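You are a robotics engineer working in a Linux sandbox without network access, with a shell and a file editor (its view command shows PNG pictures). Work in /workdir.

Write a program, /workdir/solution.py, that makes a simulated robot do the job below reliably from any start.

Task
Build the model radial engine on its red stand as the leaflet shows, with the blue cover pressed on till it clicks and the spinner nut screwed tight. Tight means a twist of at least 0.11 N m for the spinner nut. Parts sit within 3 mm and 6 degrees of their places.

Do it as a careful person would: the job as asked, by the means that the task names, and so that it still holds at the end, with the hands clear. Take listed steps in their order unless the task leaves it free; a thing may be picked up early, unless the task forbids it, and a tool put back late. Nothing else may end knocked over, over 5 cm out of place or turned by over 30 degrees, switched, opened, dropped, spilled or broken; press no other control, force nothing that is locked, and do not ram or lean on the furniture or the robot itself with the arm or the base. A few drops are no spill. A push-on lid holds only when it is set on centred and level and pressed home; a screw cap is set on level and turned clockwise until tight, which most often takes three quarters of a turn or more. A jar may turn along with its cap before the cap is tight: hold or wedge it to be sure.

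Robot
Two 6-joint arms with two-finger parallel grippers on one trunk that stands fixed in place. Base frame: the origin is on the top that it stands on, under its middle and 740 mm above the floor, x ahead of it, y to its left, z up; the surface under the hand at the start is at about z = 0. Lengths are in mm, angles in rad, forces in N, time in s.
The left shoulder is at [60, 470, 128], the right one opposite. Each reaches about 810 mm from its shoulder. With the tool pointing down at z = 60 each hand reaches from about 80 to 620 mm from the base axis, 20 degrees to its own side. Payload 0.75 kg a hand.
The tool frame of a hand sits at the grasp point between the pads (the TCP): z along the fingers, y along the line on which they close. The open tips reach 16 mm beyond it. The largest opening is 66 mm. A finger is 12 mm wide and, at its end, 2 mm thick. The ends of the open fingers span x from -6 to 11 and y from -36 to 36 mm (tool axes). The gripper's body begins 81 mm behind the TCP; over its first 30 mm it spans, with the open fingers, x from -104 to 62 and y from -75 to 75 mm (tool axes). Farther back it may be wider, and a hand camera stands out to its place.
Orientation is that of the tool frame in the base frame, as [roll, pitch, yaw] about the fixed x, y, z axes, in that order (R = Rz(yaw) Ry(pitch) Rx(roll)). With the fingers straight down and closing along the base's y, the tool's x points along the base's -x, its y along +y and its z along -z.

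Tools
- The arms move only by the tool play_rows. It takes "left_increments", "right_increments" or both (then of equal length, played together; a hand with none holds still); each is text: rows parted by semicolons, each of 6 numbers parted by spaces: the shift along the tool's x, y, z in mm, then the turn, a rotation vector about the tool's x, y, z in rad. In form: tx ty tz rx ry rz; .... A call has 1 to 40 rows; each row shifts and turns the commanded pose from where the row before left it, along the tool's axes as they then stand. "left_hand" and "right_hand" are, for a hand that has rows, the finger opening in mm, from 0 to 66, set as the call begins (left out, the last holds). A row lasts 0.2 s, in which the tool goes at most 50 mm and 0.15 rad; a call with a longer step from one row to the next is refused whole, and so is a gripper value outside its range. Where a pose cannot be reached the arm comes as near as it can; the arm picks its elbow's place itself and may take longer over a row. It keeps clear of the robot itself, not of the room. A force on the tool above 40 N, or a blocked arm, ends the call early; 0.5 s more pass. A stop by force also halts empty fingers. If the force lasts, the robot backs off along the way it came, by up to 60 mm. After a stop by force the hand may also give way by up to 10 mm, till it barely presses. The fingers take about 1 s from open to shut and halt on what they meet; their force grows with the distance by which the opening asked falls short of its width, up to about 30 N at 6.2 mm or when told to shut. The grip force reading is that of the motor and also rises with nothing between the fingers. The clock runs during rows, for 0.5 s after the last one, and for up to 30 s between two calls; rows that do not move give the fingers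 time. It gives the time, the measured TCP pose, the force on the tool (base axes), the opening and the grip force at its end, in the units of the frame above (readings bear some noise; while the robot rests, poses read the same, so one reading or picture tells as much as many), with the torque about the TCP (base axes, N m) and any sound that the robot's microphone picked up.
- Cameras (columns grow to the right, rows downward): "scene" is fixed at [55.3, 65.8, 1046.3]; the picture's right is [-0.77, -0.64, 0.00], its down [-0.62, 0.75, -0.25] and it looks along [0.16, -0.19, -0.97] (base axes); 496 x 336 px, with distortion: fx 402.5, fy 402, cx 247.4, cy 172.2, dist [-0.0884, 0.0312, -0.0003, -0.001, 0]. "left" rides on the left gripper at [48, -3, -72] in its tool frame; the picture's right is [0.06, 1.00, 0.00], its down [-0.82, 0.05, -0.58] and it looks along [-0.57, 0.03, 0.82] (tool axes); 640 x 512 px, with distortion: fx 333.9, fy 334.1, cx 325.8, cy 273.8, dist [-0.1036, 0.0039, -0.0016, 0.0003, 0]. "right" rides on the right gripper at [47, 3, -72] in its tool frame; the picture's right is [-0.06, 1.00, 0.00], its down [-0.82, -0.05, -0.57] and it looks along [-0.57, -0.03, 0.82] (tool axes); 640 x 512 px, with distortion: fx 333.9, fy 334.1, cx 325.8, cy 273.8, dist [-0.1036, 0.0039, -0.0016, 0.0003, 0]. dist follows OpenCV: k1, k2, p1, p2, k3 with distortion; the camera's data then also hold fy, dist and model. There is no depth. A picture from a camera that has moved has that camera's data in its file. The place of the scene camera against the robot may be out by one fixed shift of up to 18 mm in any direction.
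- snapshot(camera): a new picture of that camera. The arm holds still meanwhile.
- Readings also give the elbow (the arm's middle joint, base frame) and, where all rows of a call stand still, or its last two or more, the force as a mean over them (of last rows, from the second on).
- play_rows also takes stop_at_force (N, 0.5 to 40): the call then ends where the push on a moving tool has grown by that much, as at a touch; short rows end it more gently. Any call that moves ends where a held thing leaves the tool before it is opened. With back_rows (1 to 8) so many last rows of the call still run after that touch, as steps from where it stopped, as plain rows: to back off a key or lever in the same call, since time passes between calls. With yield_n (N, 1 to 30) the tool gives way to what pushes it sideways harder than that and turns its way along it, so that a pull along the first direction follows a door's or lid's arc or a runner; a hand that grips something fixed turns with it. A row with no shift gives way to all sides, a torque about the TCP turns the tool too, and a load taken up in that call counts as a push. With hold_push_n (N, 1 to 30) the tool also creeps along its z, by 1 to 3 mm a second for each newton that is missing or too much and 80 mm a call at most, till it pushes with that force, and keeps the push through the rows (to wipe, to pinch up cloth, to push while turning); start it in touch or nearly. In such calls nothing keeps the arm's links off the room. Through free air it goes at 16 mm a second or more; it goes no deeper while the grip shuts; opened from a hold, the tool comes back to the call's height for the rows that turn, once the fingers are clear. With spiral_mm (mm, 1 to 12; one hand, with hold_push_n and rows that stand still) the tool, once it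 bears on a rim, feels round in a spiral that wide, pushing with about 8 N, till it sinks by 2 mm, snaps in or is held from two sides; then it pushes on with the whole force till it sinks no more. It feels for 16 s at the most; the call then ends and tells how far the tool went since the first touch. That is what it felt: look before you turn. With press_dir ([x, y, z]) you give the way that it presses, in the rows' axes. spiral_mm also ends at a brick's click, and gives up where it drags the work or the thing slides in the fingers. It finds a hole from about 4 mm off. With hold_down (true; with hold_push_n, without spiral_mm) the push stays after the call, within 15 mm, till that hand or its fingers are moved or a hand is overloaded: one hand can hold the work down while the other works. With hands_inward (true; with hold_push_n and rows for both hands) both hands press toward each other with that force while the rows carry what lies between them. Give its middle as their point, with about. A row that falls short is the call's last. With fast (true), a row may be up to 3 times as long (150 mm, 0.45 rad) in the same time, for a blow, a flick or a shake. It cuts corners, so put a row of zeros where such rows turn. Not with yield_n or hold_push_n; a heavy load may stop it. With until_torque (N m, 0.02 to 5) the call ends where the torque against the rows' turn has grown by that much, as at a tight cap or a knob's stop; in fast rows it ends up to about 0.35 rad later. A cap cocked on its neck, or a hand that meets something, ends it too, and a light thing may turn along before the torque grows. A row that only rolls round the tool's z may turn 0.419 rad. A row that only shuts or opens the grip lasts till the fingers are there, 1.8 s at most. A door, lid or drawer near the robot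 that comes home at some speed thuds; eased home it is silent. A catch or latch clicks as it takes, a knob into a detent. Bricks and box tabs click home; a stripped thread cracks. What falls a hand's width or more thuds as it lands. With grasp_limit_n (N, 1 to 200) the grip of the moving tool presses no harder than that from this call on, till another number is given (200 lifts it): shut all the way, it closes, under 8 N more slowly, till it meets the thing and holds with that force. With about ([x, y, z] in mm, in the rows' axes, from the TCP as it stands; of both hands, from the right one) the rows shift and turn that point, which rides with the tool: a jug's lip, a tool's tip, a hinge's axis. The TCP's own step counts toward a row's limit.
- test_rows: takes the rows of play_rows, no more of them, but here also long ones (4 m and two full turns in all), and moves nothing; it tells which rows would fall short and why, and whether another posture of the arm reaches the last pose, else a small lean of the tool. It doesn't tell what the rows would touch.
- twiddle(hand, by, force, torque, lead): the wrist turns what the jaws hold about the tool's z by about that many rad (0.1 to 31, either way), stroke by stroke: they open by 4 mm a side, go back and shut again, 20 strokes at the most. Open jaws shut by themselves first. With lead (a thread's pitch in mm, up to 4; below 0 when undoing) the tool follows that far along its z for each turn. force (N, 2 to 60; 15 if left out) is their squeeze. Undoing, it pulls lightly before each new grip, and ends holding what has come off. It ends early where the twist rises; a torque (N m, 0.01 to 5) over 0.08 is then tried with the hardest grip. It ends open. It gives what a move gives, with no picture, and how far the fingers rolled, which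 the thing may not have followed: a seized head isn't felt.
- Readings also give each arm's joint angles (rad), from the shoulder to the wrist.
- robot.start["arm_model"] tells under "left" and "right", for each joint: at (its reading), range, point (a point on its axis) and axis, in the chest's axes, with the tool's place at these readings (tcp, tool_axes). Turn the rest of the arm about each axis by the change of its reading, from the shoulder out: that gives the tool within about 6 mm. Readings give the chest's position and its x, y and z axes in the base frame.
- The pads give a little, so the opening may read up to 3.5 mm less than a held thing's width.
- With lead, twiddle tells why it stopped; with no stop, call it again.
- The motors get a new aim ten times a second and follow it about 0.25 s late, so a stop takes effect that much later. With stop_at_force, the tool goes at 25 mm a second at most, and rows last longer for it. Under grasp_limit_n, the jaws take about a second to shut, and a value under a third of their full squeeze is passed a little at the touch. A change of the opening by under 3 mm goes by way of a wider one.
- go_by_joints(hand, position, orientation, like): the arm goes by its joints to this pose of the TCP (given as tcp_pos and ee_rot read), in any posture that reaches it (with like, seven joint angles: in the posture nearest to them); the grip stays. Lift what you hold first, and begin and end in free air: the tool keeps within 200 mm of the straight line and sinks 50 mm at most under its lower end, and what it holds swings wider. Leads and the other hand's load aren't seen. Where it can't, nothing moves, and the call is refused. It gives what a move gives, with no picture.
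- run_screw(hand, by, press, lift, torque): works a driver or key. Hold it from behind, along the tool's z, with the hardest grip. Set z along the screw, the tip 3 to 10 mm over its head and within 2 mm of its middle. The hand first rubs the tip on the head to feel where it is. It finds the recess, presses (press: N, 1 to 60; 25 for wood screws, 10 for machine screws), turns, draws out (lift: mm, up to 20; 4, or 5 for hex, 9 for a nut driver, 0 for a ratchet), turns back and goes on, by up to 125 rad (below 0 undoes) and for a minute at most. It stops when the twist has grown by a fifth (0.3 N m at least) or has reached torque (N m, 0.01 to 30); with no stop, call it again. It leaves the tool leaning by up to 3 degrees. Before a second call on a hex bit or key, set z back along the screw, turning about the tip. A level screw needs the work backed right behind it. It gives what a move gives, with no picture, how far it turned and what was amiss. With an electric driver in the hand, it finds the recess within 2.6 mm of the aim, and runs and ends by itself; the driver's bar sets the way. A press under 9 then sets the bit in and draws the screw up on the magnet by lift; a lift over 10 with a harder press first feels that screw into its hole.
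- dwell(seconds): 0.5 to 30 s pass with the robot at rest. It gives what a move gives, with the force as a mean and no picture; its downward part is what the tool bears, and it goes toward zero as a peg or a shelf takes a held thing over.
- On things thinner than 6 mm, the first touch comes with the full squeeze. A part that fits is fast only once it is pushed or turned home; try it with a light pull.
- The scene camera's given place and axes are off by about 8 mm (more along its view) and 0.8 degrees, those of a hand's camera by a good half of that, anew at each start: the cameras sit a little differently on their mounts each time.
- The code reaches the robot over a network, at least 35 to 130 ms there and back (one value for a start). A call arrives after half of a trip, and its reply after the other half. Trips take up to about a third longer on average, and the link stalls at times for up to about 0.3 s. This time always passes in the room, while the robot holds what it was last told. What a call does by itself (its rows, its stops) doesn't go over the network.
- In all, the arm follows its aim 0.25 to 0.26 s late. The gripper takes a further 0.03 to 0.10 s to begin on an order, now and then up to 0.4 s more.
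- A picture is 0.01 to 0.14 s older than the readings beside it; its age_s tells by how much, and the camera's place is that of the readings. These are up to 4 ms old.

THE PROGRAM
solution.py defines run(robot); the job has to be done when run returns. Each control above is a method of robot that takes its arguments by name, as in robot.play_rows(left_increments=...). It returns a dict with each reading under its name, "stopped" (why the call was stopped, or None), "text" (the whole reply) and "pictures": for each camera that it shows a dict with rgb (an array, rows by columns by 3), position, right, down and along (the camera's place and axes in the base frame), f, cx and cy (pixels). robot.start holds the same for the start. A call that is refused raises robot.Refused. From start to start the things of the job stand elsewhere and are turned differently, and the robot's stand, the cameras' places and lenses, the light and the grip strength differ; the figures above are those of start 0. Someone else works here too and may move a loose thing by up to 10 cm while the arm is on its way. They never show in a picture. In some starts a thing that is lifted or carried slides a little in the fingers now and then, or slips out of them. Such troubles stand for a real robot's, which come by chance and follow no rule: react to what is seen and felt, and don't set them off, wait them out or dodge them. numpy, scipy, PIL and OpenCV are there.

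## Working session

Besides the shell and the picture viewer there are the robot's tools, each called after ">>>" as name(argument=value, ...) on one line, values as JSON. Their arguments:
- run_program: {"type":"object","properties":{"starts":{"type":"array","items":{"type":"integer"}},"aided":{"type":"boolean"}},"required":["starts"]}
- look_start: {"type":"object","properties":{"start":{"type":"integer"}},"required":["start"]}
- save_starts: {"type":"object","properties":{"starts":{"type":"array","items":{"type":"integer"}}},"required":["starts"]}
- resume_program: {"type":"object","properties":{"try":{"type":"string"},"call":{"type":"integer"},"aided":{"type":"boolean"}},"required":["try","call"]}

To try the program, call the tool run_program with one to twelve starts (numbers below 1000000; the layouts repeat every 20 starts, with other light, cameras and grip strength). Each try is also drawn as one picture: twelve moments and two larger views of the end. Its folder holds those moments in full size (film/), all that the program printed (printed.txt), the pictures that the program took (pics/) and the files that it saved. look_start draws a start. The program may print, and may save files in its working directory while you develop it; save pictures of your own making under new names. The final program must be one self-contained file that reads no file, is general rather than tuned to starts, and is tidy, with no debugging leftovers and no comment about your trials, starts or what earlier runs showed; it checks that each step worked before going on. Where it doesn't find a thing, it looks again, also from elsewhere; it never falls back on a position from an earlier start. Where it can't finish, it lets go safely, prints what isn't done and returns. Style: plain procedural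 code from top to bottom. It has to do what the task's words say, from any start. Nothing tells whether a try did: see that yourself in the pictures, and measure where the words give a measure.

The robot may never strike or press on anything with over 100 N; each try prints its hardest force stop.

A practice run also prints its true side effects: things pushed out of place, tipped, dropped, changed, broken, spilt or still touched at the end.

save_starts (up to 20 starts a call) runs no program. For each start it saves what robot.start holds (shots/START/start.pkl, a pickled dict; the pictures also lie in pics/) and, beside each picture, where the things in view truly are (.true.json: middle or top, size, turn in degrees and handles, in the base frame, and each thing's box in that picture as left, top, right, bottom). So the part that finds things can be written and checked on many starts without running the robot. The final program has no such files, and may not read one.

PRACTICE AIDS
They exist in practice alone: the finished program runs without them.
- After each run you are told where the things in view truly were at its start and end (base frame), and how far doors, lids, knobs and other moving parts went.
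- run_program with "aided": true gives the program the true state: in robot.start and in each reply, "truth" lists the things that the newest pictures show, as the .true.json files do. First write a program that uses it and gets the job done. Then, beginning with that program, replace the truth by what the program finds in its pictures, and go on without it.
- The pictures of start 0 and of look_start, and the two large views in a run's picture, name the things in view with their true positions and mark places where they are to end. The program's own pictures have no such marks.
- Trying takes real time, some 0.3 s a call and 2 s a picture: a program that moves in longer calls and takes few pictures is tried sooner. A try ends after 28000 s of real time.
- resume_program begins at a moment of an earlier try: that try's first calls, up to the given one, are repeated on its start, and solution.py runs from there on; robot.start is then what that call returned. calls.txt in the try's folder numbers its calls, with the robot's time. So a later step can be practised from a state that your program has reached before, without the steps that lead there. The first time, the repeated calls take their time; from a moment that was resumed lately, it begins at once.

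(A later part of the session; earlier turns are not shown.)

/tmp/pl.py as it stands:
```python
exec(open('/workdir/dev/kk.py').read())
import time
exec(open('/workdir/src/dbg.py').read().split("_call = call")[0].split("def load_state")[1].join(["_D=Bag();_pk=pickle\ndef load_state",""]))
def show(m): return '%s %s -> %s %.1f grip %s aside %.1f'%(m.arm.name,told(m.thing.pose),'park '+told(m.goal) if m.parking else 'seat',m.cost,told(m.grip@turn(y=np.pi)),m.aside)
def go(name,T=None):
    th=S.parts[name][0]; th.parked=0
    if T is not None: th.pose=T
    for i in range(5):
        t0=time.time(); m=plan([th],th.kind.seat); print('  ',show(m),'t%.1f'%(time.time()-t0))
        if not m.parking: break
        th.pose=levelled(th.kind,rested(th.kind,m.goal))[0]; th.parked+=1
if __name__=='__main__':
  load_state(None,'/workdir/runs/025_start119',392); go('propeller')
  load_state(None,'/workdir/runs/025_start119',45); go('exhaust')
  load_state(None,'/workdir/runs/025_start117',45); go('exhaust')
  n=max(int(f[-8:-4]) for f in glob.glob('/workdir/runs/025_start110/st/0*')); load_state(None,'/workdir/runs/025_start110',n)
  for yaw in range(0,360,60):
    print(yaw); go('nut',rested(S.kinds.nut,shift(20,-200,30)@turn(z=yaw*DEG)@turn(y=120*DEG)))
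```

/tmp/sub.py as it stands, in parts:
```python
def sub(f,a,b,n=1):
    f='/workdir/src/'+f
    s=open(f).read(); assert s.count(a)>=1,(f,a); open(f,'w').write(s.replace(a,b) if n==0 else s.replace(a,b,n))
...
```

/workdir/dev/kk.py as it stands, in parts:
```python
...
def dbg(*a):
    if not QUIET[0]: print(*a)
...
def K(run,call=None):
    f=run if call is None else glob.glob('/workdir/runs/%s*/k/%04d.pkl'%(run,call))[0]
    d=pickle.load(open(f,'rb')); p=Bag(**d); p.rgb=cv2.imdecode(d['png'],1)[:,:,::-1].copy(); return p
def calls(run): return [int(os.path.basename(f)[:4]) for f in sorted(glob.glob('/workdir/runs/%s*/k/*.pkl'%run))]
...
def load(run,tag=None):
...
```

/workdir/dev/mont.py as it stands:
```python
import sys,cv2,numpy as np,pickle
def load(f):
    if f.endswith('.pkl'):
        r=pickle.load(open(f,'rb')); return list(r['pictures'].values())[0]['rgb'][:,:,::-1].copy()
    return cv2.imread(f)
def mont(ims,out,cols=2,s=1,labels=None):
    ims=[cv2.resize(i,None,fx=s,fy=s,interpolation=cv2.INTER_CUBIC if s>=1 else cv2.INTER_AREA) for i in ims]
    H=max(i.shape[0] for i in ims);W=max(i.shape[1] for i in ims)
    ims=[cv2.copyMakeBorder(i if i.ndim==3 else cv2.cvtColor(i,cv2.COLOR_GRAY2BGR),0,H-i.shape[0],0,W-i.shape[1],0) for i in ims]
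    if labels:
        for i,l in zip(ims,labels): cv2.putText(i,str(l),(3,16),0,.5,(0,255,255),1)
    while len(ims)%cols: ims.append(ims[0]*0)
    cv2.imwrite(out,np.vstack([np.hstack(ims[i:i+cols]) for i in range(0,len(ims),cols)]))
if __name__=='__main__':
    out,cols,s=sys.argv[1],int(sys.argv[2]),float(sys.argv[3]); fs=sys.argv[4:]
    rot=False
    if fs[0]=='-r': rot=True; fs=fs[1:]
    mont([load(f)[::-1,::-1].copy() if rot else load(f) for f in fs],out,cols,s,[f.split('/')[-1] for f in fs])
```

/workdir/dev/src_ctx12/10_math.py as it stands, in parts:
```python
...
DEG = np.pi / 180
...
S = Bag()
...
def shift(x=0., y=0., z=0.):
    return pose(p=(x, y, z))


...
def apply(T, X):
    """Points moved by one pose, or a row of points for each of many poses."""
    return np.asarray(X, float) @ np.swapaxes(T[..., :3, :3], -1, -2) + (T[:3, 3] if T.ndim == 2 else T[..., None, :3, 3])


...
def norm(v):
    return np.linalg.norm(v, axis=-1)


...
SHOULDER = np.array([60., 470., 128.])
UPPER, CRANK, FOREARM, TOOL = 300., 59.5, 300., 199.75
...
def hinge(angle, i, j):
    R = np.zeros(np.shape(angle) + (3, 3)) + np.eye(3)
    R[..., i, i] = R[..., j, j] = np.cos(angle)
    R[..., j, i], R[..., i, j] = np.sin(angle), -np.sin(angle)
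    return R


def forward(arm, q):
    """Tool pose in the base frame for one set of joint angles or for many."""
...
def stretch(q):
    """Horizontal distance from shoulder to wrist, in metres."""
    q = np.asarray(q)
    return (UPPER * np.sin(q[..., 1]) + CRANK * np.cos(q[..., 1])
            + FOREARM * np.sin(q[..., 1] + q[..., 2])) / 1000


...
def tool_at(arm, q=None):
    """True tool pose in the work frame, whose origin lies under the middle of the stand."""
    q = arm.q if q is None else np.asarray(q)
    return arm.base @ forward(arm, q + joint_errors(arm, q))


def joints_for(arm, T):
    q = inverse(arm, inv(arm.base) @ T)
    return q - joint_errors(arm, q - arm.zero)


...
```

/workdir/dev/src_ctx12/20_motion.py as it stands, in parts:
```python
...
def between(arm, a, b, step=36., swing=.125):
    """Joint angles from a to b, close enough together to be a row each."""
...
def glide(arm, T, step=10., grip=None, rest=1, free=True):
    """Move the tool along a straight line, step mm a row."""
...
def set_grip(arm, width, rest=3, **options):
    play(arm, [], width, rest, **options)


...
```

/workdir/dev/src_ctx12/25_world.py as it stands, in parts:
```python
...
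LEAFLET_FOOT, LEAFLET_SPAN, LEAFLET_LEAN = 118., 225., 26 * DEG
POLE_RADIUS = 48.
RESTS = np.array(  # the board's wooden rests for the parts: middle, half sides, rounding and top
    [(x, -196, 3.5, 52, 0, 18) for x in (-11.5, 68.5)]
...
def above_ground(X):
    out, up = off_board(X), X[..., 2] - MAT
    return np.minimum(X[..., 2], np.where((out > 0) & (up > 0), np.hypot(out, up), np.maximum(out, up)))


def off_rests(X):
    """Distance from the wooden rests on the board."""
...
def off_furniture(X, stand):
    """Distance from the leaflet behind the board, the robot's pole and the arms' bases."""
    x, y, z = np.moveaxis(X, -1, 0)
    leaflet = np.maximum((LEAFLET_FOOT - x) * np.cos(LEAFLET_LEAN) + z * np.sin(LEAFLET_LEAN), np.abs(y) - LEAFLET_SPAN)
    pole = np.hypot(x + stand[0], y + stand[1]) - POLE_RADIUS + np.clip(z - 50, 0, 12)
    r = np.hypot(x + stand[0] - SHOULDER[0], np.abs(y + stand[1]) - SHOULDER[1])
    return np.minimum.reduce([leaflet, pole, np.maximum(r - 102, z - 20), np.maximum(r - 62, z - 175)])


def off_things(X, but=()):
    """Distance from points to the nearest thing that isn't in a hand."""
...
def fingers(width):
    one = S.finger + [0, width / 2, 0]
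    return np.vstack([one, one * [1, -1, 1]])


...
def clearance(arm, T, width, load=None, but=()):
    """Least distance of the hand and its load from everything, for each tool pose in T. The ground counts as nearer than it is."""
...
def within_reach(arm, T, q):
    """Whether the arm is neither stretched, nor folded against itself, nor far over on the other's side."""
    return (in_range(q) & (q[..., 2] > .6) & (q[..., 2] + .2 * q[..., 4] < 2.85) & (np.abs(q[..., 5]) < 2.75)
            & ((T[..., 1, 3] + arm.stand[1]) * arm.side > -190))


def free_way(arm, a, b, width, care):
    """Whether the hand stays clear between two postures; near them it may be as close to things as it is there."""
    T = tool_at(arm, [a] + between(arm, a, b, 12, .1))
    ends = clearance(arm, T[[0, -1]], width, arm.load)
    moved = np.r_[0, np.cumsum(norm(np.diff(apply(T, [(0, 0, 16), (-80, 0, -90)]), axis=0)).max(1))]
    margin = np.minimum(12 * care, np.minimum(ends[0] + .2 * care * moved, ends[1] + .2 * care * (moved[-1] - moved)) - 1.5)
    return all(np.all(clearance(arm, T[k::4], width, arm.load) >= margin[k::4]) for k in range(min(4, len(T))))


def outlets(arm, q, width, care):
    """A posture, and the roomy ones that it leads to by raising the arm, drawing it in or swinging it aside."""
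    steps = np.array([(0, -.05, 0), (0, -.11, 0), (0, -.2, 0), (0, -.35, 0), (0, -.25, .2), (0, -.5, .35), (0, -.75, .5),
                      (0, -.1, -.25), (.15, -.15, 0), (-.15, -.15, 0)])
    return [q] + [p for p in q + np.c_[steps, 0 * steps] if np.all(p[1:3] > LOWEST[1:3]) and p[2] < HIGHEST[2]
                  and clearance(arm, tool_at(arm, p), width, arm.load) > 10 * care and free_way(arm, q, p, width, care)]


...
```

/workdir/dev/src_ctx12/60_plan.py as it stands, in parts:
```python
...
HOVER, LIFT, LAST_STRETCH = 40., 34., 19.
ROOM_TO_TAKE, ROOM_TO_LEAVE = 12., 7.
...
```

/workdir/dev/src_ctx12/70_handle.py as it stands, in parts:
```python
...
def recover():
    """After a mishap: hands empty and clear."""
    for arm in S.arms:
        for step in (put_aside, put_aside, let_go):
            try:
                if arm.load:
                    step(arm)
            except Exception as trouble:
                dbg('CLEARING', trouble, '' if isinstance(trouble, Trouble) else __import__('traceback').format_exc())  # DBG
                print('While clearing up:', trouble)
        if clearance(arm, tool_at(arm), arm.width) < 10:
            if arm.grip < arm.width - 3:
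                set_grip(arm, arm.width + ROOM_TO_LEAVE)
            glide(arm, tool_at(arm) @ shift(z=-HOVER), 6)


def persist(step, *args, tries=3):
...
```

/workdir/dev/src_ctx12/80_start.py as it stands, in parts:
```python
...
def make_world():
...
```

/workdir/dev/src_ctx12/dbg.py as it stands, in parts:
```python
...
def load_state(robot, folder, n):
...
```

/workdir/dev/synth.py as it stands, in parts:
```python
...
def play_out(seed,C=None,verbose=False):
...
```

View /workdir/runs/035_start213/film.png

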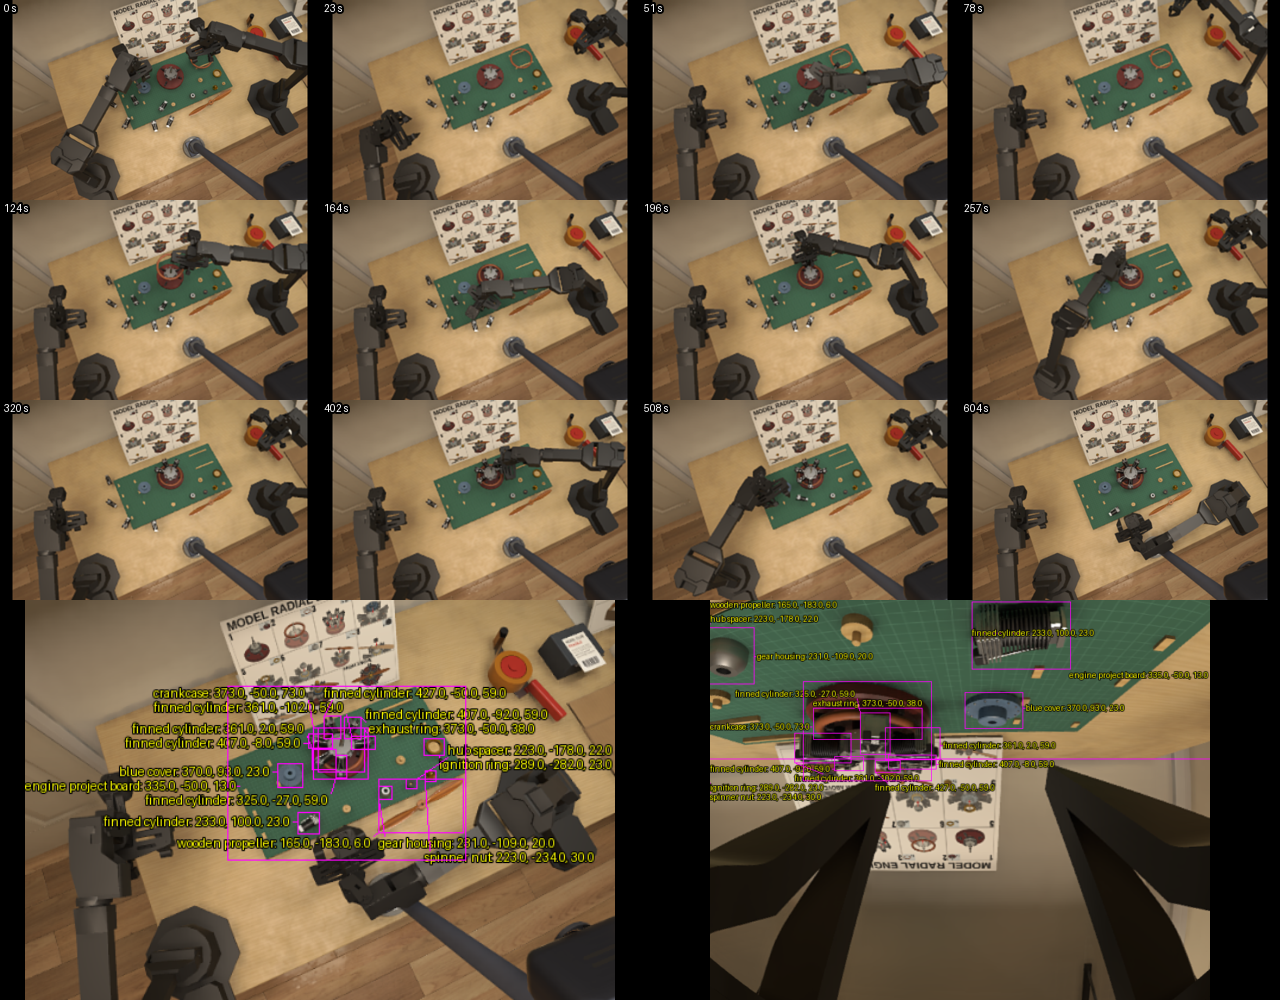

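```bash
cd /workdir; cat > /tmp/g.py <<'E'
exec(open('/workdir/dev/kk.py').read())
import re
make_world()
arms={n:Bag(name=n,side=s,shoulder=SHOULDER*[1,s,1]) for n,s in (('left',1),('right',-1))}
def links(arm,q):
    q=np.moveaxis(q,-1,0)
    R=hinge(q[0],0,1)@hinge(q[1],2,0); c=arm.shoulder+R@[0,0,UPPER]; e=arm.shoulder+R@[CRANK,0,UPPER]; R=R@hinge(q[2],2,0); w=e+R[...,2]*FOREARM
    return c,e,w
def seg(X,a,b):
    d=(b-a)[:,None]; t=np.clip(((X-a[:,None])*d).sum(-1)/(d*d).sum(-1),0,1); return norm(X-a[:,None]-t[...,None]*d)
rows=[]
for f in sorted(glob.glob('/workdir/runs/0[23]*/dbg.txt')):
    d=os.path.dirname(f)
    if not os.path.exists(d+'/log.pkl') or int(os.path.basename(d)[:3])<24: continue
    ev={(int(re.match(r'\[(\d+)',l)[1]),'left' if 'left hand out' in l else 'right') for l in open(f) if "robot's body" in l and re.match(r'\[(\d+)',l)}
    log,aims=pickle.load(open(d+'/log.pkl','rb'))
    for name in arms:
        r=[x for x in log if x[2]==name]
        if not r: continue
        q=np.array([x[5] for x in r]); keepi=np.r_[True,norm(np.diff(q,axis=0))>.01]|np.array([(x[0],name) in ev for x in r])
        r=[x for x,k in zip(r,keepi) if k]; q=q[keepi]
        arm=arms[name]; c,e,w=links(arm,q); T=forward(arm,q); X=apply(T,S.body)
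        sh=np.tile(arm.shoulder,(len(q),1))
        rb=norm(X[...,:2]-arm.shoulder[:2]); low=X[...,2]<175
        fa=e[:,None]+(w-e)[:,None]*np.linspace(0,1,31)[:,None]
        for i,x in enumerate(r):
            k=np.argmin(rb[i]); 
            rows.append((os.path.basename(d)[:3]+'_'+d.split('start')[1],x[0],name,(x[0],name) in ev,rb[i].min(),X[i,k,2],seg(X[i:i+1],sh[i:i+1],c[i:i+1]).min(),seg(X[i:i+1],e[i:i+1],w[i:i+1]-(w-e)[i:i+1]*.35).min(),norm(fa[i,:,:2]).min(),q[i],S.body[k]))
pickle.dump(rows,open('/tmp/rows.pkl','wb'))
print(len(rows))
for title,key in (('base',4),('upper',6),('pole',8)):
    print(title); seen={}
    for r in sorted(rows,key=lambda r:r[key]):
        if seen.get((r[0],r[3]),0)<1:
            seen[(r[0],r[3])]=1; print(' ',r[0],r[1],r[2],'EV' if r[3] else '  ','base %.0f z %.0f upper %.0f fore %.0f pole %.0f'%r[4:9],r[9],r[10].round())
            if len(seen)>15: break
E
./py /tmp/g.py
```

```text
22031
base
  031_154 602 right    base 4 z 327 upper 84 fore 38 pole 444 [ 0.81 -1.14  2.57  0.    1.17 -2.29] [ -40.   40. -208.]
  025_113 34 right    base 12 z 305 upper 108 fore 45 pole 401 [ 1.26 -0.97  2.38 -0.19  1.37 -2.6 ] [ -99.   32. -145.]
  032_164 234 right    base 44 z 347 upper 118 fore 42 pole 373 [ 1.38 -0.87  2.52  0.23  0.98  2.04] [ -41.  -40. -240.]
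  024_107 15 left    base 51 z 425 upper 144 fore 50 pole 382 [-1.17 -0.86  2.35  0.56  1.57  1.  ] [  45.  -40. -234.]
  024_101 15 left    base 52 z 303 upper 148 fore 62 pole 354 [-1.75 -0.82  2.3   0.48  1.56  1.8 ] [ -45.  -72. -111.]
  025_110 481 left    base 53 z 285 upper 132 fore 45 pole 345 [-1.38 -0.75  2.29  0.09  1.49  2.47] [-120.  -32. -104.]
  025_120 401 right    base 54 z 382 upper 108 fore 57 pole 393 [ 1.06 -0.88  2.52 -0.52  1.22 -1.38] [  38.   40. -240.]
  030_147 15 left    base 55 z 427 upper 143 fore 54 pole 366 [-1.38 -0.84  2.36  0.55  1.48  1.12] [  45.  -39. -240.]
  025_118 37 right    base 56 z 387 upper 154 fore 39 pole 358 [ 1.41 -0.81  2.36  0.16  1.06  2.16] [ -41.  -40. -240.]
  035_216 37 right    base 57 z 387 upper 139 fore 37 pole 354 [ 1.44 -0.8   2.37  0.24  1.06  2.25] [ -41.  -40. -240.]
  031_153 37 right    base 60 z 394 upper 161 fore 38 pole 468 [ 0.28 -0.79  2.33 -0.13  1.08 -2.2 ] [ -45.   39. -240.]
  031_155 104 left    base 62 z 293 upper 140 fore 46 pole 362 [-0.99 -0.64  2.26  0.01  1.61  2.51] [-119.  -32.  -92.]
  031_157 613 left    base 63 z 245 upper 125 fore 65 pole 351 [-1.28 -0.75  2.39  0.39  1.54  1.47] [-35. -75. -81.]
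  025_125 447 right    base 63 z 137 upper 63 fore 37 pole 333 [ 1.22 -0.39  2.67  0.03  0.86  2.54] [-120.  -32. -104.]
  029_130 18 left    base 64 z 401 upper 160 fore 40 pole 465 [-0.32 -0.78  2.32  0.16  1.12  2.18] [ -41.  -40. -240.]
  029_139 12 left    base 65 z 415 upper 147 fore 61 pole 398 [-0.93 -0.83  2.36  0.46  1.28  1.51] [  17.  -40. -240.]
upper
  025_125 447 right    base 63 z 137 upper 63 fore 37 pole 333 [ 1.22 -0.39  2.67  0.03  0.86  2.54] [-120.  -32. -104.]
  032_175 233 left    base 66 z 183 upper 70 fore 38 pole 395 [-0.76 -0.4   2.62  0.04  0.88 -2.68] [-120.   32. -140.]
  024_105 407 right    base 80 z 148 upper 82 fore 35 pole 337 [ 1.19 -0.48  2.62  0.06  1.    2.35] [-119.  -32.  -92.]
  031_154 602 right    base 4 z 327 upper 84 fore 38 pole 444 [ 0.81 -1.14  2.57  0.    1.17 -2.29] [ -40.   40. -208.]
  024_100 448 right    base 81 z 246 upper 84 fore 46 pole 431 [ 0.58 -0.51  2.75  0.25  0.7  -1.22] [  45.   40. -230.]
  030_151 213 left    base 84 z 137 upper 85 fore 42 pole 421 [-0.62 -0.41  2.66 -0.03  0.87  2.03] [ -45.  -75. -100.]
  030_149 280 left    base 86 z 126 upper 86 fore 37 pole 379 [-0.87 -0.4   2.65  0.18  0.94  0.96] [ 30. -75. -84.]
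  029_129 255 left    base 86 z 124 upper 86 fore 40 pole 384 [-0.84 -0.38  2.65  0.14  0.93  1.02] [ 30. -75. -84.]
  024_109 291 left    base 87 z 122 upper 87 fore 38 pole 380 [-0.87 -0.38  2.66  0.18  0.92  0.96] [ 30. -75. -84.]
  029_129 252 left EV base 88 z 118 upper 89 fore 40 pole 384 [-0.83 -0.35  2.66  0.14  0.9   1.02] [ 30. -75. -84.]
  030_148 229 left    base 85 z 174 upper 90 fore 40 pole 385 [-0.79 -0.29  2.55 -0.25  0.79 -2.68] [-120.   30. -145.]
  029_128 249 left    base 85 z 174 upper 90 fore 41 pole 385 [-0.79 -0.29  2.55 -0.25  0.78 -2.68] [-120.   30. -145.]
  024_108 214 left    base 84 z 195 upper 92 fore 38 pole 393 [-0.74 -0.35  2.51 -0.24  0.92 -2.68] [-120.   32. -140.]
  024_105 268 left EV base 91 z 104 upper 93 fore 37 pole 476 [ 0.21 -0.17  2.73 -0.95  1.13  2.5 ] [  30.  -75. -111.]
  024_106 142 left    base 93 z 134 upper 93 fore 34 pole 442 [-0.5  -0.28  2.56 -0.18  0.9  -2.35] [-120.   32.  -99.]
  030_146 145 left    base 95 z 133 upper 95 fore 34 pole 445 [-0.48 -0.27  2.55 -0.21  0.91 -2.31] [-120.   32.  -99.]
pole
  035_213 319 right EV base 462 z 164 upper 289 fore 64 pole 17 [ 1.66  0.76  0.97 -0.9   1.59  1.71] [ 30. -75. -84.]
  024_105 313 left    base 485 z 94 upper 293 fore 60 pole 29 [-1.64  0.91  0.99  1.02  1.42 -1.88] [  30.   75. -111.]
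  025_112 327 left EV base 454 z 142 upper 259 fore 50 pole 38 [-1.62  0.98  0.88  0.96  1.8  -2.09] [-45.  75. -81.]
  035_213 295 right    base 470 z 95 upper 296 fore 58 pole 39 [ 1.62  0.84  1.13 -0.99  1.3   1.83] [  30.  -75. -111.]
  025_112 323 left    base 447 z 131 upper 266 fore 49 pole 57 [-1.58  0.94  1.    0.96  1.72 -2.13] [-45.  75. -81.]
  030_145 282 left    base 320 z 80 upper 280 fore 42 pole 74 [-1.69  0.49  1.89  1.13  1.33 -2.36] [  30.   75. -111.]
  025_118 313 left    base 403 z 206 upper 214 fore 22 pole 78 [-1.53  0.85  1.04  0.49  1.99 -2.59] [-113.   32.  -92.]
  035_212 460 left    base 461 z 133 upper 302 fore 61 pole 81 [-1.53  0.74  1.12  0.81  1.32  1.46] [ -40.  -75. -111.]
  035_218 331 left    base 384 z 206 upper 216 fore 19 pole 82 [-1.52  0.78  1.16  0.47  1.96 -2.67] [-113.   32.  -92.]
  035_216 327 left    base 367 z 96 upper 292 fore 44 pole 85 [-1.53  0.52  1.72  1.04  1.17 -2.11] [  30.   75. -111.]
  028_110 580 right    base 465 z 143 upper 278 fore 54 pole 86 [ 1.52  0.91  0.82 -0.58  1.7  -1.12] [ 30.  75. -81.]
  025_116 317 left    base 371 z 96 upper 294 fore 45 pole 87 [-1.52  0.54  1.68  1.03  1.2  -2.1 ] [  30.   75. -111.]
  032_176 330 left    base 332 z 75 upper 282 fore 39 pole 92 [-1.57  0.5   1.89  1.19  1.21 -2.32] [  30.   75. -111.]
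  031_158 9 left    base 436 z 294 upper 246 fore 47 pole 93 [-1.5   0.71  0.62  0.51  1.95 -1.1 ] [ 30.  75. -81.]
  032_178 529 left    base 433 z 140 upper 283 fore 41 pole 93 [-1.5   0.79  1.05 -0.05  1.16 -2.67] [-120.   32. -140.]
  030_143 219 left    base 423 z 157 upper 301 fore 51 pole 96 [-1.49  0.53  1.41  0.36  1.15  0.05] [  64.  -22. -110.]
```

```bash
cd /workdir; sed -n 183,194p runs/035_start213/dbg.txt | cut -c1-200; cat > /tmp/g.py <<'E'
exec(open('/tmp/pl.py').read().split("if __name__")[0])
load_state(None,'/workdir/runs/035_start213',250)
cs=calls('035_start213'); print(cs[-12:])
p=K('035_start213',297)
for t,d in zip(S.things,p.after): vars(t).update(d)
log,aims=pickle.load(open('/workdir/runs/035_start213/log.pkl','rb'))
arm=S.arms[1]
for x in log:
    if x[2]=='right' and 286<=x[0]<=298: print(x[0],x[3],x[5],x[6][:3],x[7])
arm.q=[x for x in log if x[2]=='right' and x[0]==297][0][5]; w=[x for x in log if x[2]=='right' and x[0]==297][0][7]
print('zero',arm.zero/DEG,arm.stand)
def parts(q):
    T=tool_at(arm,q); X=apply(T,np.vstack([fingers(w),S.body])); h=above_ground(X)
    return np.array([h.min(),off_rests(X).min(),off_furniture(X,arm.stand).min(),off_things(X).min()])
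print(parts(arm.q))
for care in (1,.4): print(care,[ (o-arm.q)[:3] for o in outlets(arm,arm.q,w,care)])
for s in [(0,-.05,0),(0,-.11,0),(0,-.2,0),(0,-.35,0),(0,-.25,.2),(0,-.5,.35),(0,-.75,.5),(0,-.1,-.25),(.15,-.15,0),(-.15,-.15,0)]:
    print(s,[parts(arm.q+np.r_[s,0,0,0]*f).round().tolist() for f in (.25,.5,1)])
E
./py /tmp/g.py
```

```text
[264  505] TROUBLE the finned cylinder slipped out of the fingers 
[273  516]   spot finned cylinder [-95.58  91.49  37.39] 0.66 0.64 0.76 (-93.4 87.9 23.0 | -156.6 -81.7 -12.1)
[273  516] MOVE right finned cylinder (-93.4 87.9 23.0 | -156.6 -81.7 -12.1) park (-140.0 150.0 23.2 | -69.3 69.3 -69.3) 9.8 grip (0.0 -10.7 -12.3 | 110.4 -110.4 29.6)
[277  529]    place finned cylinder (-92.8 89.1 22.4 | -159.1 -80.0 -9.6) moved (0.6 1.3 -0.7 | -1.8 1.0 -1.7) 0.54 0.88 T:-0 -0 +3 z23 y55 t174 E0 0 0
[282  536]    at grip [-0.    0.22 -0.5 ]
[283  538]    shut 50.7 33.1
[287  543]    in hand SLID (1.2 -1.6 -1.8 | 1.9 0.0 1.2) 0.52 0.79 [0.35 0.46] w 50.7 T:+1 +0 +1 z58 y54 t173 E0 0 0
[290  553]    in hand SLID (-0.5 -0.8 0.1 | 5.6 -4.5 2.4) 0.57 0.68 [0.39 0.47] w 50.7 T:-1 -1 -0 z56 y-88 t89 E0 0 0
[297  563]    place finned cylinder (-140.6 149.8 23.1 | -71.2 66.1 -69.4) moved (0.1 -0.9 -0.1 | -1.9 -0.8 1.9) 0.53 0.65 T:-1 -0 -0 z23 y-82 t90 E0 0 0
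[297  563] MOVE left finned cylinder (-140.6 149.8 23.2 | -70.3 67.6 -67.6) park (-110.0 90.0 23.0 | 0.0 0.0 -60.0) 4.8 grip (0.0 -12.7 10.3 | 40.0 -0.0 -90.0)
[297  563] TROUBLE no free way for the right hand 
[298  567]    reply play_rows None {'right hand out of reach, approached as far as the arm can': "row 4 (row 4: the arm would meet the robot's body; short by 6.0 mm and 0.0 rad)", 'the right forearm l
[236, 244, 250, 254, 261, 267, 270, 273, 277, 287, 290, 297]
286 dwell [ 1.35  0.89  0.77 -0.49  1.62 -1.13] [ -1.8 -11.1  -5.6] 50.7
288 play_rows [ 1.58  0.94  0.93 -1.03  1.42  1.79] [  2.1 -21.2   2.2] 50.7
289 dwell [ 1.58  0.94  0.94 -1.03  1.42  1.79] [  0.9 -19.2   2. ] 50.7
291 play_rows [ 1.56  0.88  1.1  -1.01  1.24  1.84] [-0.8 24.7 -6.2] 50.7
292 play_rows [ 1.56  0.89  1.11 -1.02  1.24  1.83] [ -0.4 -14.8   5.9] 50.7
293 play_rows [ 1.56  0.89  1.1  -1.02  1.24  1.83] [ 0.1  7.9 -1.1] 50.7
294 play_rows [ 1.56  0.89  1.11 -1.02  1.24  1.83] [ 1.1 -8.7  0.1] 58.8
295 play_rows [ 1.62  0.84  1.13 -0.99  1.3   1.83] [ 2.9 22.3 -7.5] 58.8
296 dwell [ 1.62  0.84  1.13 -0.99  1.3   1.83] [ 1.8 20.4 -7.2] 58.8
298 play_rows [ 1.62  0.82  1.13 -0.98  1.33  1.82] [ 6.  -0.4 -8.2] 58.8Traceback (most recent call last):
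  File "/tmp/g.py", line 10, in <module>
    arm.q=[x for x in log if x[2]=='right' and x[0]==297][0][5]; w=[x for x in log if x[2]=='right' and x[0]==297][0][7]
          ~~~~~~~~~~~~~~~~~~~~~~~~~~~~~~~~~~~~~~~~~~~~~~~^^^
IndexError: list index out of range
```

```bash
cd /workdir; sed -i 's/x\[0\]==297/x[0]==296/g; s/if x\[2\]==.right. and 286<=x\[0\]<=298/if 0/' /tmp/g.py; ./py /tmp/g.py
```

```text
[236, 244, 250, 254, 261, 267, 270, 273, 277, 287, 290, 297]
zero [ 0.66  0.5  -0.52 -2.2  -0.2   1.49] [375.89 -51.32   0.87]
[ 28.17  14.   -10.    14.  ]
1 [array([0., 0., 0.])]
0.4 [array([0., 0., 0.])]
(0, -0.05, 0) [[35.0, 14.0, -10.0, 14.0], [42.0, 14.0, -11.0, 14.0], [55.0, 14.0, -13.0, 14.0]]
(0, -0.11, 0) [[43.0, 14.0, -11.0, 14.0], [58.0, 14.0, -14.0, 14.0], [87.0, 14.0, -19.0, 14.0]]
(0, -0.2, 0) [[55.0, 14.0, -13.0, 14.0], [81.0, 14.0, -18.0, 14.0], [134.0, 14.0, -31.0, 14.0]]
(0, -0.35, 0) [[75.0, 14.0, -17.0, 14.0], [121.0, 14.0, -28.0, 14.0], [213.0, 14.0, -32.0, 14.0]]
(0, -0.25, 0.2) [[48.0, 14.0, -19.0, 14.0], [67.0, 14.0, -28.0, 14.0], [103.0, 14.0, -29.0, 14.0]]
(0, -0.5, 0.35) [[70.0, 14.0, -27.0, 14.0], [109.0, 14.0, -30.0, 14.0], [178.0, 14.0, -32.0, 14.0]]
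(0, -0.75, 0.5) [[92.0, 14.0, -34.0, 14.0], [149.0, 14.0, -31.0, 14.0], [239.0, 14.0, 6.0, 14.0]]
(0, -0.1, -0.25) [[59.0, 14.0, -6.0, 14.0], [90.0, 14.0, -5.0, 14.0], [158.0, 14.0, -10.0, 14.0]]
(0.15, -0.15, 0) [[50.0, 14.0, -12.0, 14.0], [75.0, 14.0, -16.0, 14.0], [119.0, 14.0, -20.0, 14.0]]
(-0.15, -0.15, 0) [[49.0, 14.0, -11.0, 14.0], [68.0, 14.0, -7.0, 14.0], [108.0, 14.0, 18.0, 14.0]]
```

```bash
cd /workdir; cat > /tmp/g.py <<'E'
exec(open('/workdir/dev/kk.py').read())
make_world()
rows=pickle.load(open('/tmp/rows.pkl','rb'))
arms={n:Bag(name=n,side=s,shoulder=SHOULDER*[1,s,1]) for n,s in (('left',1),('right',-1))}
out=[]
for r in rows:
    if r[4]>135 : continue
    arm=arms[r[2]]; X=apply(forward(arm,r[9]),S.body)-arm.shoulder*[1,1,0]
    f=[norm(X[X[:,2]<z,:2]).min(initial=999) for z in (60,80,100,120,140,170)]
    k=np.argmin(norm(X[:,:2])+np.maximum(X[:,2]-100,0))
    out.append((f[2],r,f,X[k],S.body[k]))
seen={}
for _,r,f,x,b in sorted(out,key=lambda o:(norm(o[3][:2])+max(o[3][2]-100,0))):
    key=(r[0],r[3])
    if key in seen: continue
    seen[key]=1
    if len(seen)<26 or r[3]: print(r[0],r[1],r[2],'EV' if r[3] else '  ',np.round(f).astype(int),x.round(),b.round(),r[9])
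E
./py /tmp/g.py
```

```text
025_125 444 right    [999 999 128  67  67  67] [ 54.  40. 113.] [-120.  -32.  -92.] [ 1.22 -0.3   2.67  0.03  0.81  2.54]
024_105 244 left    [133 130  90  89  89  89] [ 86. -26.  93.] [-45.  75. -88.] [ 0.03 -0.3   2.72 -0.83  0.99 -0.94]
024_105 268 left EV [144 144  92  91  91  91] [ 90. -18.  96.] [ 30. -75. -98.] [ 0.21 -0.17  2.73 -0.95  1.13  2.5 ]
024_100 448 right    [999 999 118  90  84  84] [ 54.  74. 102.] [ 30.  75. -81.] [ 0.58 -0.51  2.75  0.25  0.7  -1.22]
030_151 212 left    [999 999 175  89  89  89] [ 66. -64. 105.] [-45. -72. -81.] [-0.63 -0.32  2.66 -0.03  0.81  2.02]
032_175 230 left    [999 999 999 120  72  72] [ 70. -31. 123.] [-113.   32.  -92.] [-0.76 -0.31  2.62  0.03  0.84 -2.69]
024_109 289 left    [999 999 120  91  91  91] [ 61. -72. 106.] [ 21. -75. -81.] [-0.87 -0.3   2.66  0.19  0.87  0.95]
029_129 253 left    [999 999 129  90  90  90] [ 63. -70. 108.] [ 21. -75. -81.] [-0.83 -0.3   2.66  0.15  0.88  1.01]
030_149 277 left    [999 999 130  91  91  91] [ 61. -72. 107.] [ 21. -75. -81.] [-0.87 -0.3   2.65  0.18  0.88  0.96]
025_120 411 right    [999 999 103 102 102 102] [67. 77. 96.] [ 30.  75. -81.] [ 0.74 -0.29  2.67  0.02  0.74 -1.07]
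035_218 281 left EV [174 108 104 104 103 103] [ 88. -56.  96.] [-10.  75. -81.] [-0.26 -0.23  2.67 -0.66  0.96 -0.83]
035_218 279 left    [175 158 104 104 103 103] [ 89. -53. 101.] [-10.  75. -81.] [-0.25 -0.25  2.66 -0.64  0.98 -0.84]
032_178 242 left    [172 111 104 104 104 104] [ 92. -49.  99.] [-10.  75. -81.] [-0.2  -0.2   2.65 -0.66  1.03 -0.77]
031_158 273 left    [186 163 105 104 103 103] [ 95. -45.  95.] [-24.  75. -81.] [-0.28 -0.26  2.66 -0.62  0.97 -0.88]
031_158 275 left EV [174 108 105 105 104 104] [ 87. -59.  96.] [-10.  75. -81.] [-0.3  -0.23  2.67 -0.64  0.94 -0.87]
032_178 244 left EV [172 109 105 105 105 105] [ 93. -50.  96.] [-10.  75. -81.] [-0.21 -0.19  2.65 -0.67  1.01 -0.76]
029_129 252 left EV [999 999 999  88  88  88] [ 61. -69. 114.] [ 21. -75. -81.] [-0.83 -0.35  2.66  0.14  0.9   1.02]
029_128 244 left    [999 999 192  95  94  91] [ 62. -75. 109.] [-120.   23.  -92.] [-0.79 -0.23  2.55 -0.26  0.74 -2.67]
030_148 227 left    [999 999 198  95  93  90] [ 62. -74. 111.] [-120.   23.  -92.] [-0.79 -0.23  2.55 -0.26  0.75 -2.67]
025_117 475 right    [999 999 109 109 109 109] [59. 92. 98.] [ 30.  75. -81.] [ 1.16 -0.25  2.63 -0.01  0.78 -1.38]
032_160 418 right    [999 999 130 108 106 106] [ 58.  92. 101.] [ 30.  75. -81.] [ 0.77 -0.34  2.67  0.01  0.74 -0.88]
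035_215 229 left    [999 999 110 106 104 104] [ 79. -77.  93.] [ 64. -22. -76.] [-0.94 -0.42  2.72  0.28  0.68  0.06]
030_140 425 right    [999 999 111 107 104  99] [97. 53. 96.] [ 64.  22. -76.] [ 0.54 -0.47  2.73  0.31  0.74 -1.02]
024_108 219 left    [999 999 200  99  96  94] [ 63. -77. 113.] [-120.   23.  -92.] [-0.81 -0.21  2.54 -0.22  0.77 -2.71]
025_115 235 left    [999 999 115 114 111 111] [ 92. -69.  99.] [ 64. -22. -76.] [-0.71 -0.39  2.68 -0.05  0.73  0.57]
```

```bash
cd /workdir; cat /tmp/sub.py; cat > /tmp/e.py <<'E'
exec(open('/tmp/sub.py').read())
sub('25_world.py','POLE_RADIUS = 48.\n','POLE_RADIUS, POLE_ROOM = 48., 68.\n')
sub('25_world.py','''    return np.minimum.reduce([leaflet, pole, np.maximum(r - 102, z - 20), np.maximum(r - 62, z - 175)])
''','''    return np.minimum.reduce([leaflet, pole, np.maximum(r - 112, z - 86), np.maximum(r - 62, z - 175)])


def off_pole(arm, q):
    """Distance of the arm's long links from the axis of the robot's pole."""
    way = hinge(q[..., 0] + arm.zero[0], 0, 1)[..., :2, 0]
    return norm(arm.shoulder[:2] + way * np.minimum(-way @ arm.shoulder[:2], 1000 * stretch(q))[..., None])
''')
sub('25_world.py','''    """Whether the arm is neither stretched, nor folded against itself, nor far over on the other's side."""''','''    """Whether the arm is neither stretched, nor folded against itself, nor far over on the other's side, nor at the pole."""''')
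sub('25_world.py','''((T[..., 1, 3] + arm.stand[1]) * arm.side > -190))''','''((T[..., 1, 3] + arm.stand[1]) * arm.side > -190) & (off_pole(arm, q) > POLE_ROOM))''')
sub('25_world.py','''    T = tool_at(arm, [a] + between(arm, a, b, 12, .1))
    ends =''','''    path = np.array([a] + between(arm, a, b, 12, .1))
    T, pole = tool_at(arm, path), off_pole(arm, path)
    if pole.min() < min(pole[0], pole[-1], POLE_ROOM) - 5:
        return False
    ends =''')
sub('25_world.py','''(.15, -.15, 0), (-.15, -.15, 0)])''','''(.15, -.15, 0), (-.15, -.15, 0), (.15, -.05, 0), (-.15, -.05, 0)])''')
sub('70_handle.py','''        if clearance(arm, tool_at(arm), arm.width) < 10:
            if arm.grip < arm.width - 3:
                set_grip(arm, arm.width + ROOM_TO_LEAVE)
            glide(arm, tool_at(arm) @ shift(z=-HOVER), 6)
''','''        if clearance(arm, tool_at(arm), arm.width) < 10:
            if arm.grip < arm.width - 3:
                set_grip(arm, arm.width + ROOM_TO_LEAVE)
            back, up = tool_at(arm) @ shift(z=-HOVER), shift(z=HOVER) @ tool_at(arm)
            glide(arm, back if off_pole(arm, joints_for(arm, back)) > POLE_ROOM - 10 else up, 6)
''')
E
python3 /tmp/e.py; cat dev/synth.py; ./py /tmp/g.py >/dev/null; grep -n "MOVE\|TROUBLE" runs/035_start218/dbg.txt | sed -n 1,30p | cut -c1-200; ls runs/035_start218/st
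```

```text
def sub(f,a,b,n=1):
    f='/workdir/src/'+f
    s=open(f).read(); assert s.count(a)>=1,(f,a); open(f,'w').write(s.replace(a,b) if n==0 else s.replace(a,b,n))
def cut(f,a,b,new):
    """replace from the start of a up to (not including) b"""
    f='/workdir/src/'+f
    s=open(f).read(); i=s.index(a); j=s.index(b,i+1) if b else len(s); open(f,'w').write(s[:i]+new+s[j:])
"""offline: planner on made-up layouts. usage: synth.py first last"""
exec(open('/workdir/dev/kk.py').read())
exec(open('/tmp/lay.py').read().split("if __name__")[0])
import time,copy
QUIET[0]=True
make_world(); S.views=[]
st=pickle.load(open('/workdir/runs/032_start163/st/0045.pkl','rb'))
NAMES=dict(cylinder='finned',housing='gear',cover='blue',propeller='wooden',exhaust='exhaust',ignition='ignition',spacer='hub',nut='spinner')
def rel(name):
    out=[]
    for ths in L.values():
        C=[t for t in ths if t[0]=='crankcase'][0]
        out+=[(t[1]-C[1],t[2]-C[2],t[3],t[4],t[5]) for t in ths if t[0].startswith(NAMES[name])]
    return np.array(out,float)
HOME=dict(exhaust=(28,-196,18),ignition=(-84,-232,18),spacer=(-150,-128,18),nut=(-150,-184,18),cover=(-80,-136,18),propeller=(-142,48,18))
def layout(seed,C=None):
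    g=np.random.default_rng(seed)
    C=np.array([g.choice([323,373],p=[.3,.7]),g.choice([-50,0,50]),0.]) if C is None else np.array(C,float)
    S.arms=[Bag(load=None,**copy.deepcopy(a)) for a in st[0]]
    for a in S.arms:
        x=MODEL_GUESS.copy(); x[:6]=g.normal(size=6)*MODEL_SPREAD[:6]*.8; x[7:10]=C; set_model(a,x); a.q=a.home; a.width=OPEN; a.drift=np.zeros(6)
    S.engine.pose=np.eye(4)
    for t in S.things[1:]: t.pose=None; t.done=False; t.parked=0; t.failed=[]; t.held=False
    for name in ('exhaust','ignition','spacer','nut','propeller','cover','housing','cylinder'):
        R=rel(name)
        for t in S.parts[name]:
            for _ in range(300):
                r=R[g.integers(len(R))]
                if name in HOME and norm(r[:2]-HOME[name][:2])<3:
                    t.pose=shift(*HOME[name])@turn(z=np.pi/2); break
                prop=name=='propeller'
                at=r[:2]+g.normal(size=2)*(14 if prop else 22); yaw=r[3]*DEG+g.normal()*.15 if prop else g.uniform(0,7)
                lie=turn(x=g.choice([-1,1])*np.pi/2) if name=='cylinder' and r[4]>80 else np.eye(4)
                T=rested(t.kind,shift(*at,40)@turn(z=yaw)@lie@shift(*-t.kind.middle))
                X=apply(T,t.kind.skin[::7]); w=at+C[:2]
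                if (off_things(X).min()>9 and off_rests(X).min()>3 and off_furniture(X,C).min()>8 and w[0]>85 and abs(w[1])<400
                    and (tilt(T)<4*DEG or tilt(T)>80*DEG or g.random()<.4)): t.pose=T; break
            else: raise RuntimeError(name)
    return C
def play_out(seed,C=None,verbose=False):
    C=layout(seed,C); notes=[]; parks=0
    for name,slot in STEPS:
        things=[t for t in S.parts[name] if not t.done]; seat=turn(z=slot*SECTOR)@things[0].kind.seat
        for n in range(5):
            for t in things: t.pose=levelled(t.kind,t.pose)[0]
            m=plan([t for t in things if t.parked] or things,seat); t=m.thing; a=m.arm
            tag='%s%d%s'%(name,slot,told(t.pose))
            if verbose: print(tag,a.name,'%.1f'%m.cost,m.parking,told(m.grip@turn(y=np.pi)))
            if not np.isfinite(m.cost): notes.append('INF '+tag); break
            t.pose=t.pose@m.turn; T=t.pose@m.grip
            spare=elbow_room(a,T[None],m.gap,ROOM_TO_TAKE,t)[0]
            if spare<.6: notes.append('tight%.1f '%spare+tag)
            for o in S.arms:
                if o is not a and norm(o.q-o.home)>.15:
                    if route(o,o.home,o.width) is None: notes.append('NOHOME '+tag)
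                    o.q=o.home
            if route(a,joints_for(a,T@shift(z=-HOVER)),OPEN if a.width==OPEN else max(a.width,m.gap+12)) is None: notes.append('NOWAY-to '+tag)
            if m.aside:
                t.pose=levelled(t.kind,rested(t.kind,shift(*T[:2,1]*4.5*m.aside,.5)@t.pose))[0]; t.parked+=1; a.q=joints_for(a,T@shift(z=-HOVER)); a.width=m.gap+8; notes.append('drag'); continue
            t.in_hand=inv(m.grip); t.held=True; a.load=t; a.width=m.gap; a.q=joints_for(a,shift(z=LIFT)@T)
            if route(a,joints_for(a,holding_at(t,m.goal,LIFT if m.parking else clear_height(t.kind))),m.gap) is None: notes.append('NOWAY-with '+tag)
            a.q=joints_for(a,holding_at(t,m.goal,0)@shift(z=-HOVER)); a.load=None; t.held=False; a.width=m.gap+8
            if not m.parking: t.pose=m.goal; t.done=True; break
            t.pose=levelled(t.kind,rested(t.kind,m.goal))[0]; t.parked+=1; parks+=1
        else: notes.append('LOOP '+tag)
        if not t.done: t.pose=seat; t.done=True
    return C,parks,notes
if __name__=='__main__':
    for seed in range(int(sys.argv[1]),int(sys.argv[2])):
        t0=time.time(); C,parks,notes=play_out(seed); print(seed,C[:2],'parks',parks,'t%.0f'%(time.time()-t0),' | '.join(notes),flush=True)
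42:[45   80] MOVE right exhaust ring (29.0 -196.4 17.9 | 0.0 0.0 0.1) seat 0.3 grip (3.1 -58.2 14.8 | 10.0 -0.0 -0.0)
62:[76  145] MOVE left finned cylinder (-131.2 132.1 23.0 | 0.0 -0.0 -81.9) seat 0.5 grip (-4.9 0.0 11.0 | 0.0 -0.0 0.0)
82:[110  197] MOVE left finned cylinder (-42.2 240.2 23.0 | -0.0 0.0 -55.2) seat 0.1 grip (-3.4 0.0 10.5 | 0.0 8.0 0.0)
100:[138  241] MOVE left finned cylinder (83.1 127.7 23.0 | -0.0 -0.0 -148.5) seat 1.0 grip (-6.5 0.0 11.3 | 0.0 -8.0 0.0)
127:[193  318] MOVE left finned cylinder (47.3 303.9 16.0 | -7.5 -5.2 122.4) seat 0.4 grip (-3.4 -1.8 10.3 | 9.9 8.1 1.4)
145:[218  361] MOVE left finned cylinder (151.3 274.6 12.0 | 0.0 0.0 -115.1) seat 1.7 grip (-8.1 0.0 11.4 | 0.0 -16.0 0.0)
166:[250  415] MOVE left finned cylinder (-212.0 -18.5 12.0 | 0.0 0.0 -98.7) seat 0.5 grip (-4.9 1.9 10.8 | -10.0 -0.0 0.0)
183:[274  454] MOVE left finned cylinder (-143.4 313.8 12.2 | -87.6 24.5 -24.5) park (-140.0 120.0 23.0 | 0.0 0.0 -30.0) 4.4 grip (0.0 -12.3 10.7 | 46.7 -46.7 80.9)
189:[281  471] TROUBLE the fingers did not get round the finned cylinder 
190:[282  473] MOVE left finned cylinder (-144.1 313.7 12.2 | -87.5 24.8 -24.8) park (-140.0 120.0 23.0 | 0.0 0.0 -30.0) 6.4 grip (0.0 -12.3 10.7 | 46.7 -46.7 80.9)
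196:[289  482] TROUBLE the fingers did not get round the finned cylinder 
197:[290  484] MOVE left finned cylinder (-144.2 313.7 12.2 | -87.4 25.2 -25.2) park (-140.0 120.0 23.2 | -29.6 -110.4 110.4) 7.7 grip (0.0 -16.0 -3.1 | 69.3 69.3 -69.3)
204:[311  523] MOVE left finned cylinder (-140.2 119.3 23.2 | -29.7 -110.3 110.3) park (-140.0 120.0 23.0 | 0.0 0.0 -30.0) 4.2 grip (0.0 -10.3 12.7 | 50.0 -0.0 90.0)
211:[333  566] MOVE left finned cylinder (-141.1 114.9 23.0 | -0.0 -0.0 -24.1) seat 0.5 grip (-3.4 0.0 10.5 | 0.0 8.0 0.0)
228:[361  610] MOVE right blue cover (-163.8 -272.5 12.7 | 11.6 0.3 -0.6) seat 0.9 grip (5.8 0.0 25.6 | 0.0 10.0 0.0)
234:[376  638] TROUBLE the blue cover slipped out of the fingers 
236:[385  651] MOVE right blue cover (-158.0 -278.9 11.0 | -0.0 0.0 -10.1) seat 0.6 grip (3.1 0.0 25.5 | 0.0 -0.0 0.0)
262:[419  701] MOVE right ignition ring (-83.9 -232.3 17.4 | -0.0 0.0 -3.7) seat 1.2 grip (5.8 0.0 17.7 | 0.0 10.0 0.0)
282:[452  755] MOVE left gear housing (-232.2 -103.1 0.0 | -0.0 0.0 -6.0) seat 1.3 grip (5.8 0.0 17.6 | 0.0 10.0 0.0)
307:[488  812] MOVE left wooden propeller (-225.3 169.5 0.0 | 0.0 -0.0 92.0) seat 0.5 grip (3.1 0.0 21.0 | 0.0 -0.0 0.0)
324:[521  864] MOVE right hub spacer (-149.9 -128.1 17.8 | -0.0 -0.0 -3.6) seat 1.0 grip (5.8 0.0 17.5 | 0.0 10.0 0.0)
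341:[546  907] MOVE right spinner nut (-150.2 -184.3 17.2 | -0.0 -0.0 -1.4) seat 0.1 grip (5.8 0.0 17.6 | 0.0 10.0 0.0)
347:[560  934] TROUBLE the spinner nut slipped out of the fingers 
351:[577  961] MOVE right spinner nut (26.0 -130.2 28.0 | 63.6 110.3 -43.1) park (-140.0 -60.0 17.8 | 27.7 16.0 120.0) 6.2 grip (12.4 0.0 5.8 | 0.0 72.0 0.0)
358:[599 1004] MOVE left spinner nut (-144.1 -58.4 11.0 | -0.0 -0.0 120.7) seat 0.8 grip (5.8 0.0 17.6 | 0.0 10.0 0.0)
0045.pkl
0076.pkl
0110.pkl
0138.pkl
0193.pkl
0218.pkl
0250.pkl
0274.pkl
0361.pkl
0419.pkl
0452.pkl
0488.pkl
0521.pkl
0546.pkl
0625.pkl
0688.pkl
0762.pkl
views.pkl
```

```bash
cd /workdir; cat > dev/replan.py <<'E'
"""offline: planner on the saved first states of real starts. usage: replan.py part of"""
exec(open('/workdir/dev/synth.py').read().split("if __name__=='__main__':\n    for seed")[0])
exec(open('/workdir/src/dbg.py').read().split("_call = call")[0].split("def load_state")[1].join(["_D=Bag();_pk=pickle\ndef load_state",""]))
def layout(d,C=None):
    load_state(None,d,min(int(f[-8:-4]) for f in glob.glob(d+'/st/0*')))
    return S.arms[0].stand
if __name__=='__main__':
    ds={}
    for d in sorted(glob.glob('/workdir/runs/03[0-25]_*')):
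        if glob.glob(d+'/st/004*'): ds[int(d.split('start')[1])%20]=d
    for n in sorted(ds)[int(sys.argv[1])::int(sys.argv[2])]:
        t0=time.time(); C,parks,notes=play_out(ds[n]); print(n,ds[n][-12:],'parks',parks,'was',sum(' park ' in l for l in open(ds[n]+'/dbg.txt')),'t%.0f'%(time.time()-t0),' | '.join(notes),flush=True)
E
(./py replan.py 0 2 > /tmp/r0.txt 2>&1 &) ; timeout 570 ./py replan.py 1 2 > /tmp/r1.txt 2>&1; sleep 5; cat /tmp/r0.txt /tmp/r1.txt | cut -c1-250
```

```text
0 035_start220 parks 3 was 3 t46 
2 032_start162 parks 0 was 0 t44 
4 032_start164 parks 2 was 3 t52 
6 030_start146 parks 0 was 0 t42 
8 030_start148 parks 0 was 0 t43 
10 030_start150 parks 0 was 0 t41 
12 035_start212 parks 1 was 4 t43 
14 035_start214 parks 1 was 4 t47 
1 035_start221 parks 0 was 0 t48 
3 032_start163 parks 1 was 1 t48 
5 030_start145 parks 2 was 1 t46 
7 030_start147 parks 1 was 3 t42 
9 030_start149 parks 0 was 0 t42 
11 030_start151 parks 2 was 2 t46 
13 035_start213 parks 0 was 8 t46 
Traceback (most recent call last):
  File "/workdir/dev/replan.py", line 12, in <module>
    t0=time.time(); C,parks,notes=play_out(ds[n]); print(n,ds[n][-12:],'parks',parks,'was',sum(' park ' in l for l in open(ds[n]+'/dbg.txt')),'t%.0f'%(time.time()-t0),' | '.join(notes),flush=True)
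                                  ~~~~~~~~^^^^^^^
  File "<string>", line 45, in play_out
  File "src", line 1098, in levelled
TypeError: 'NoneType' object is not subscriptable
```

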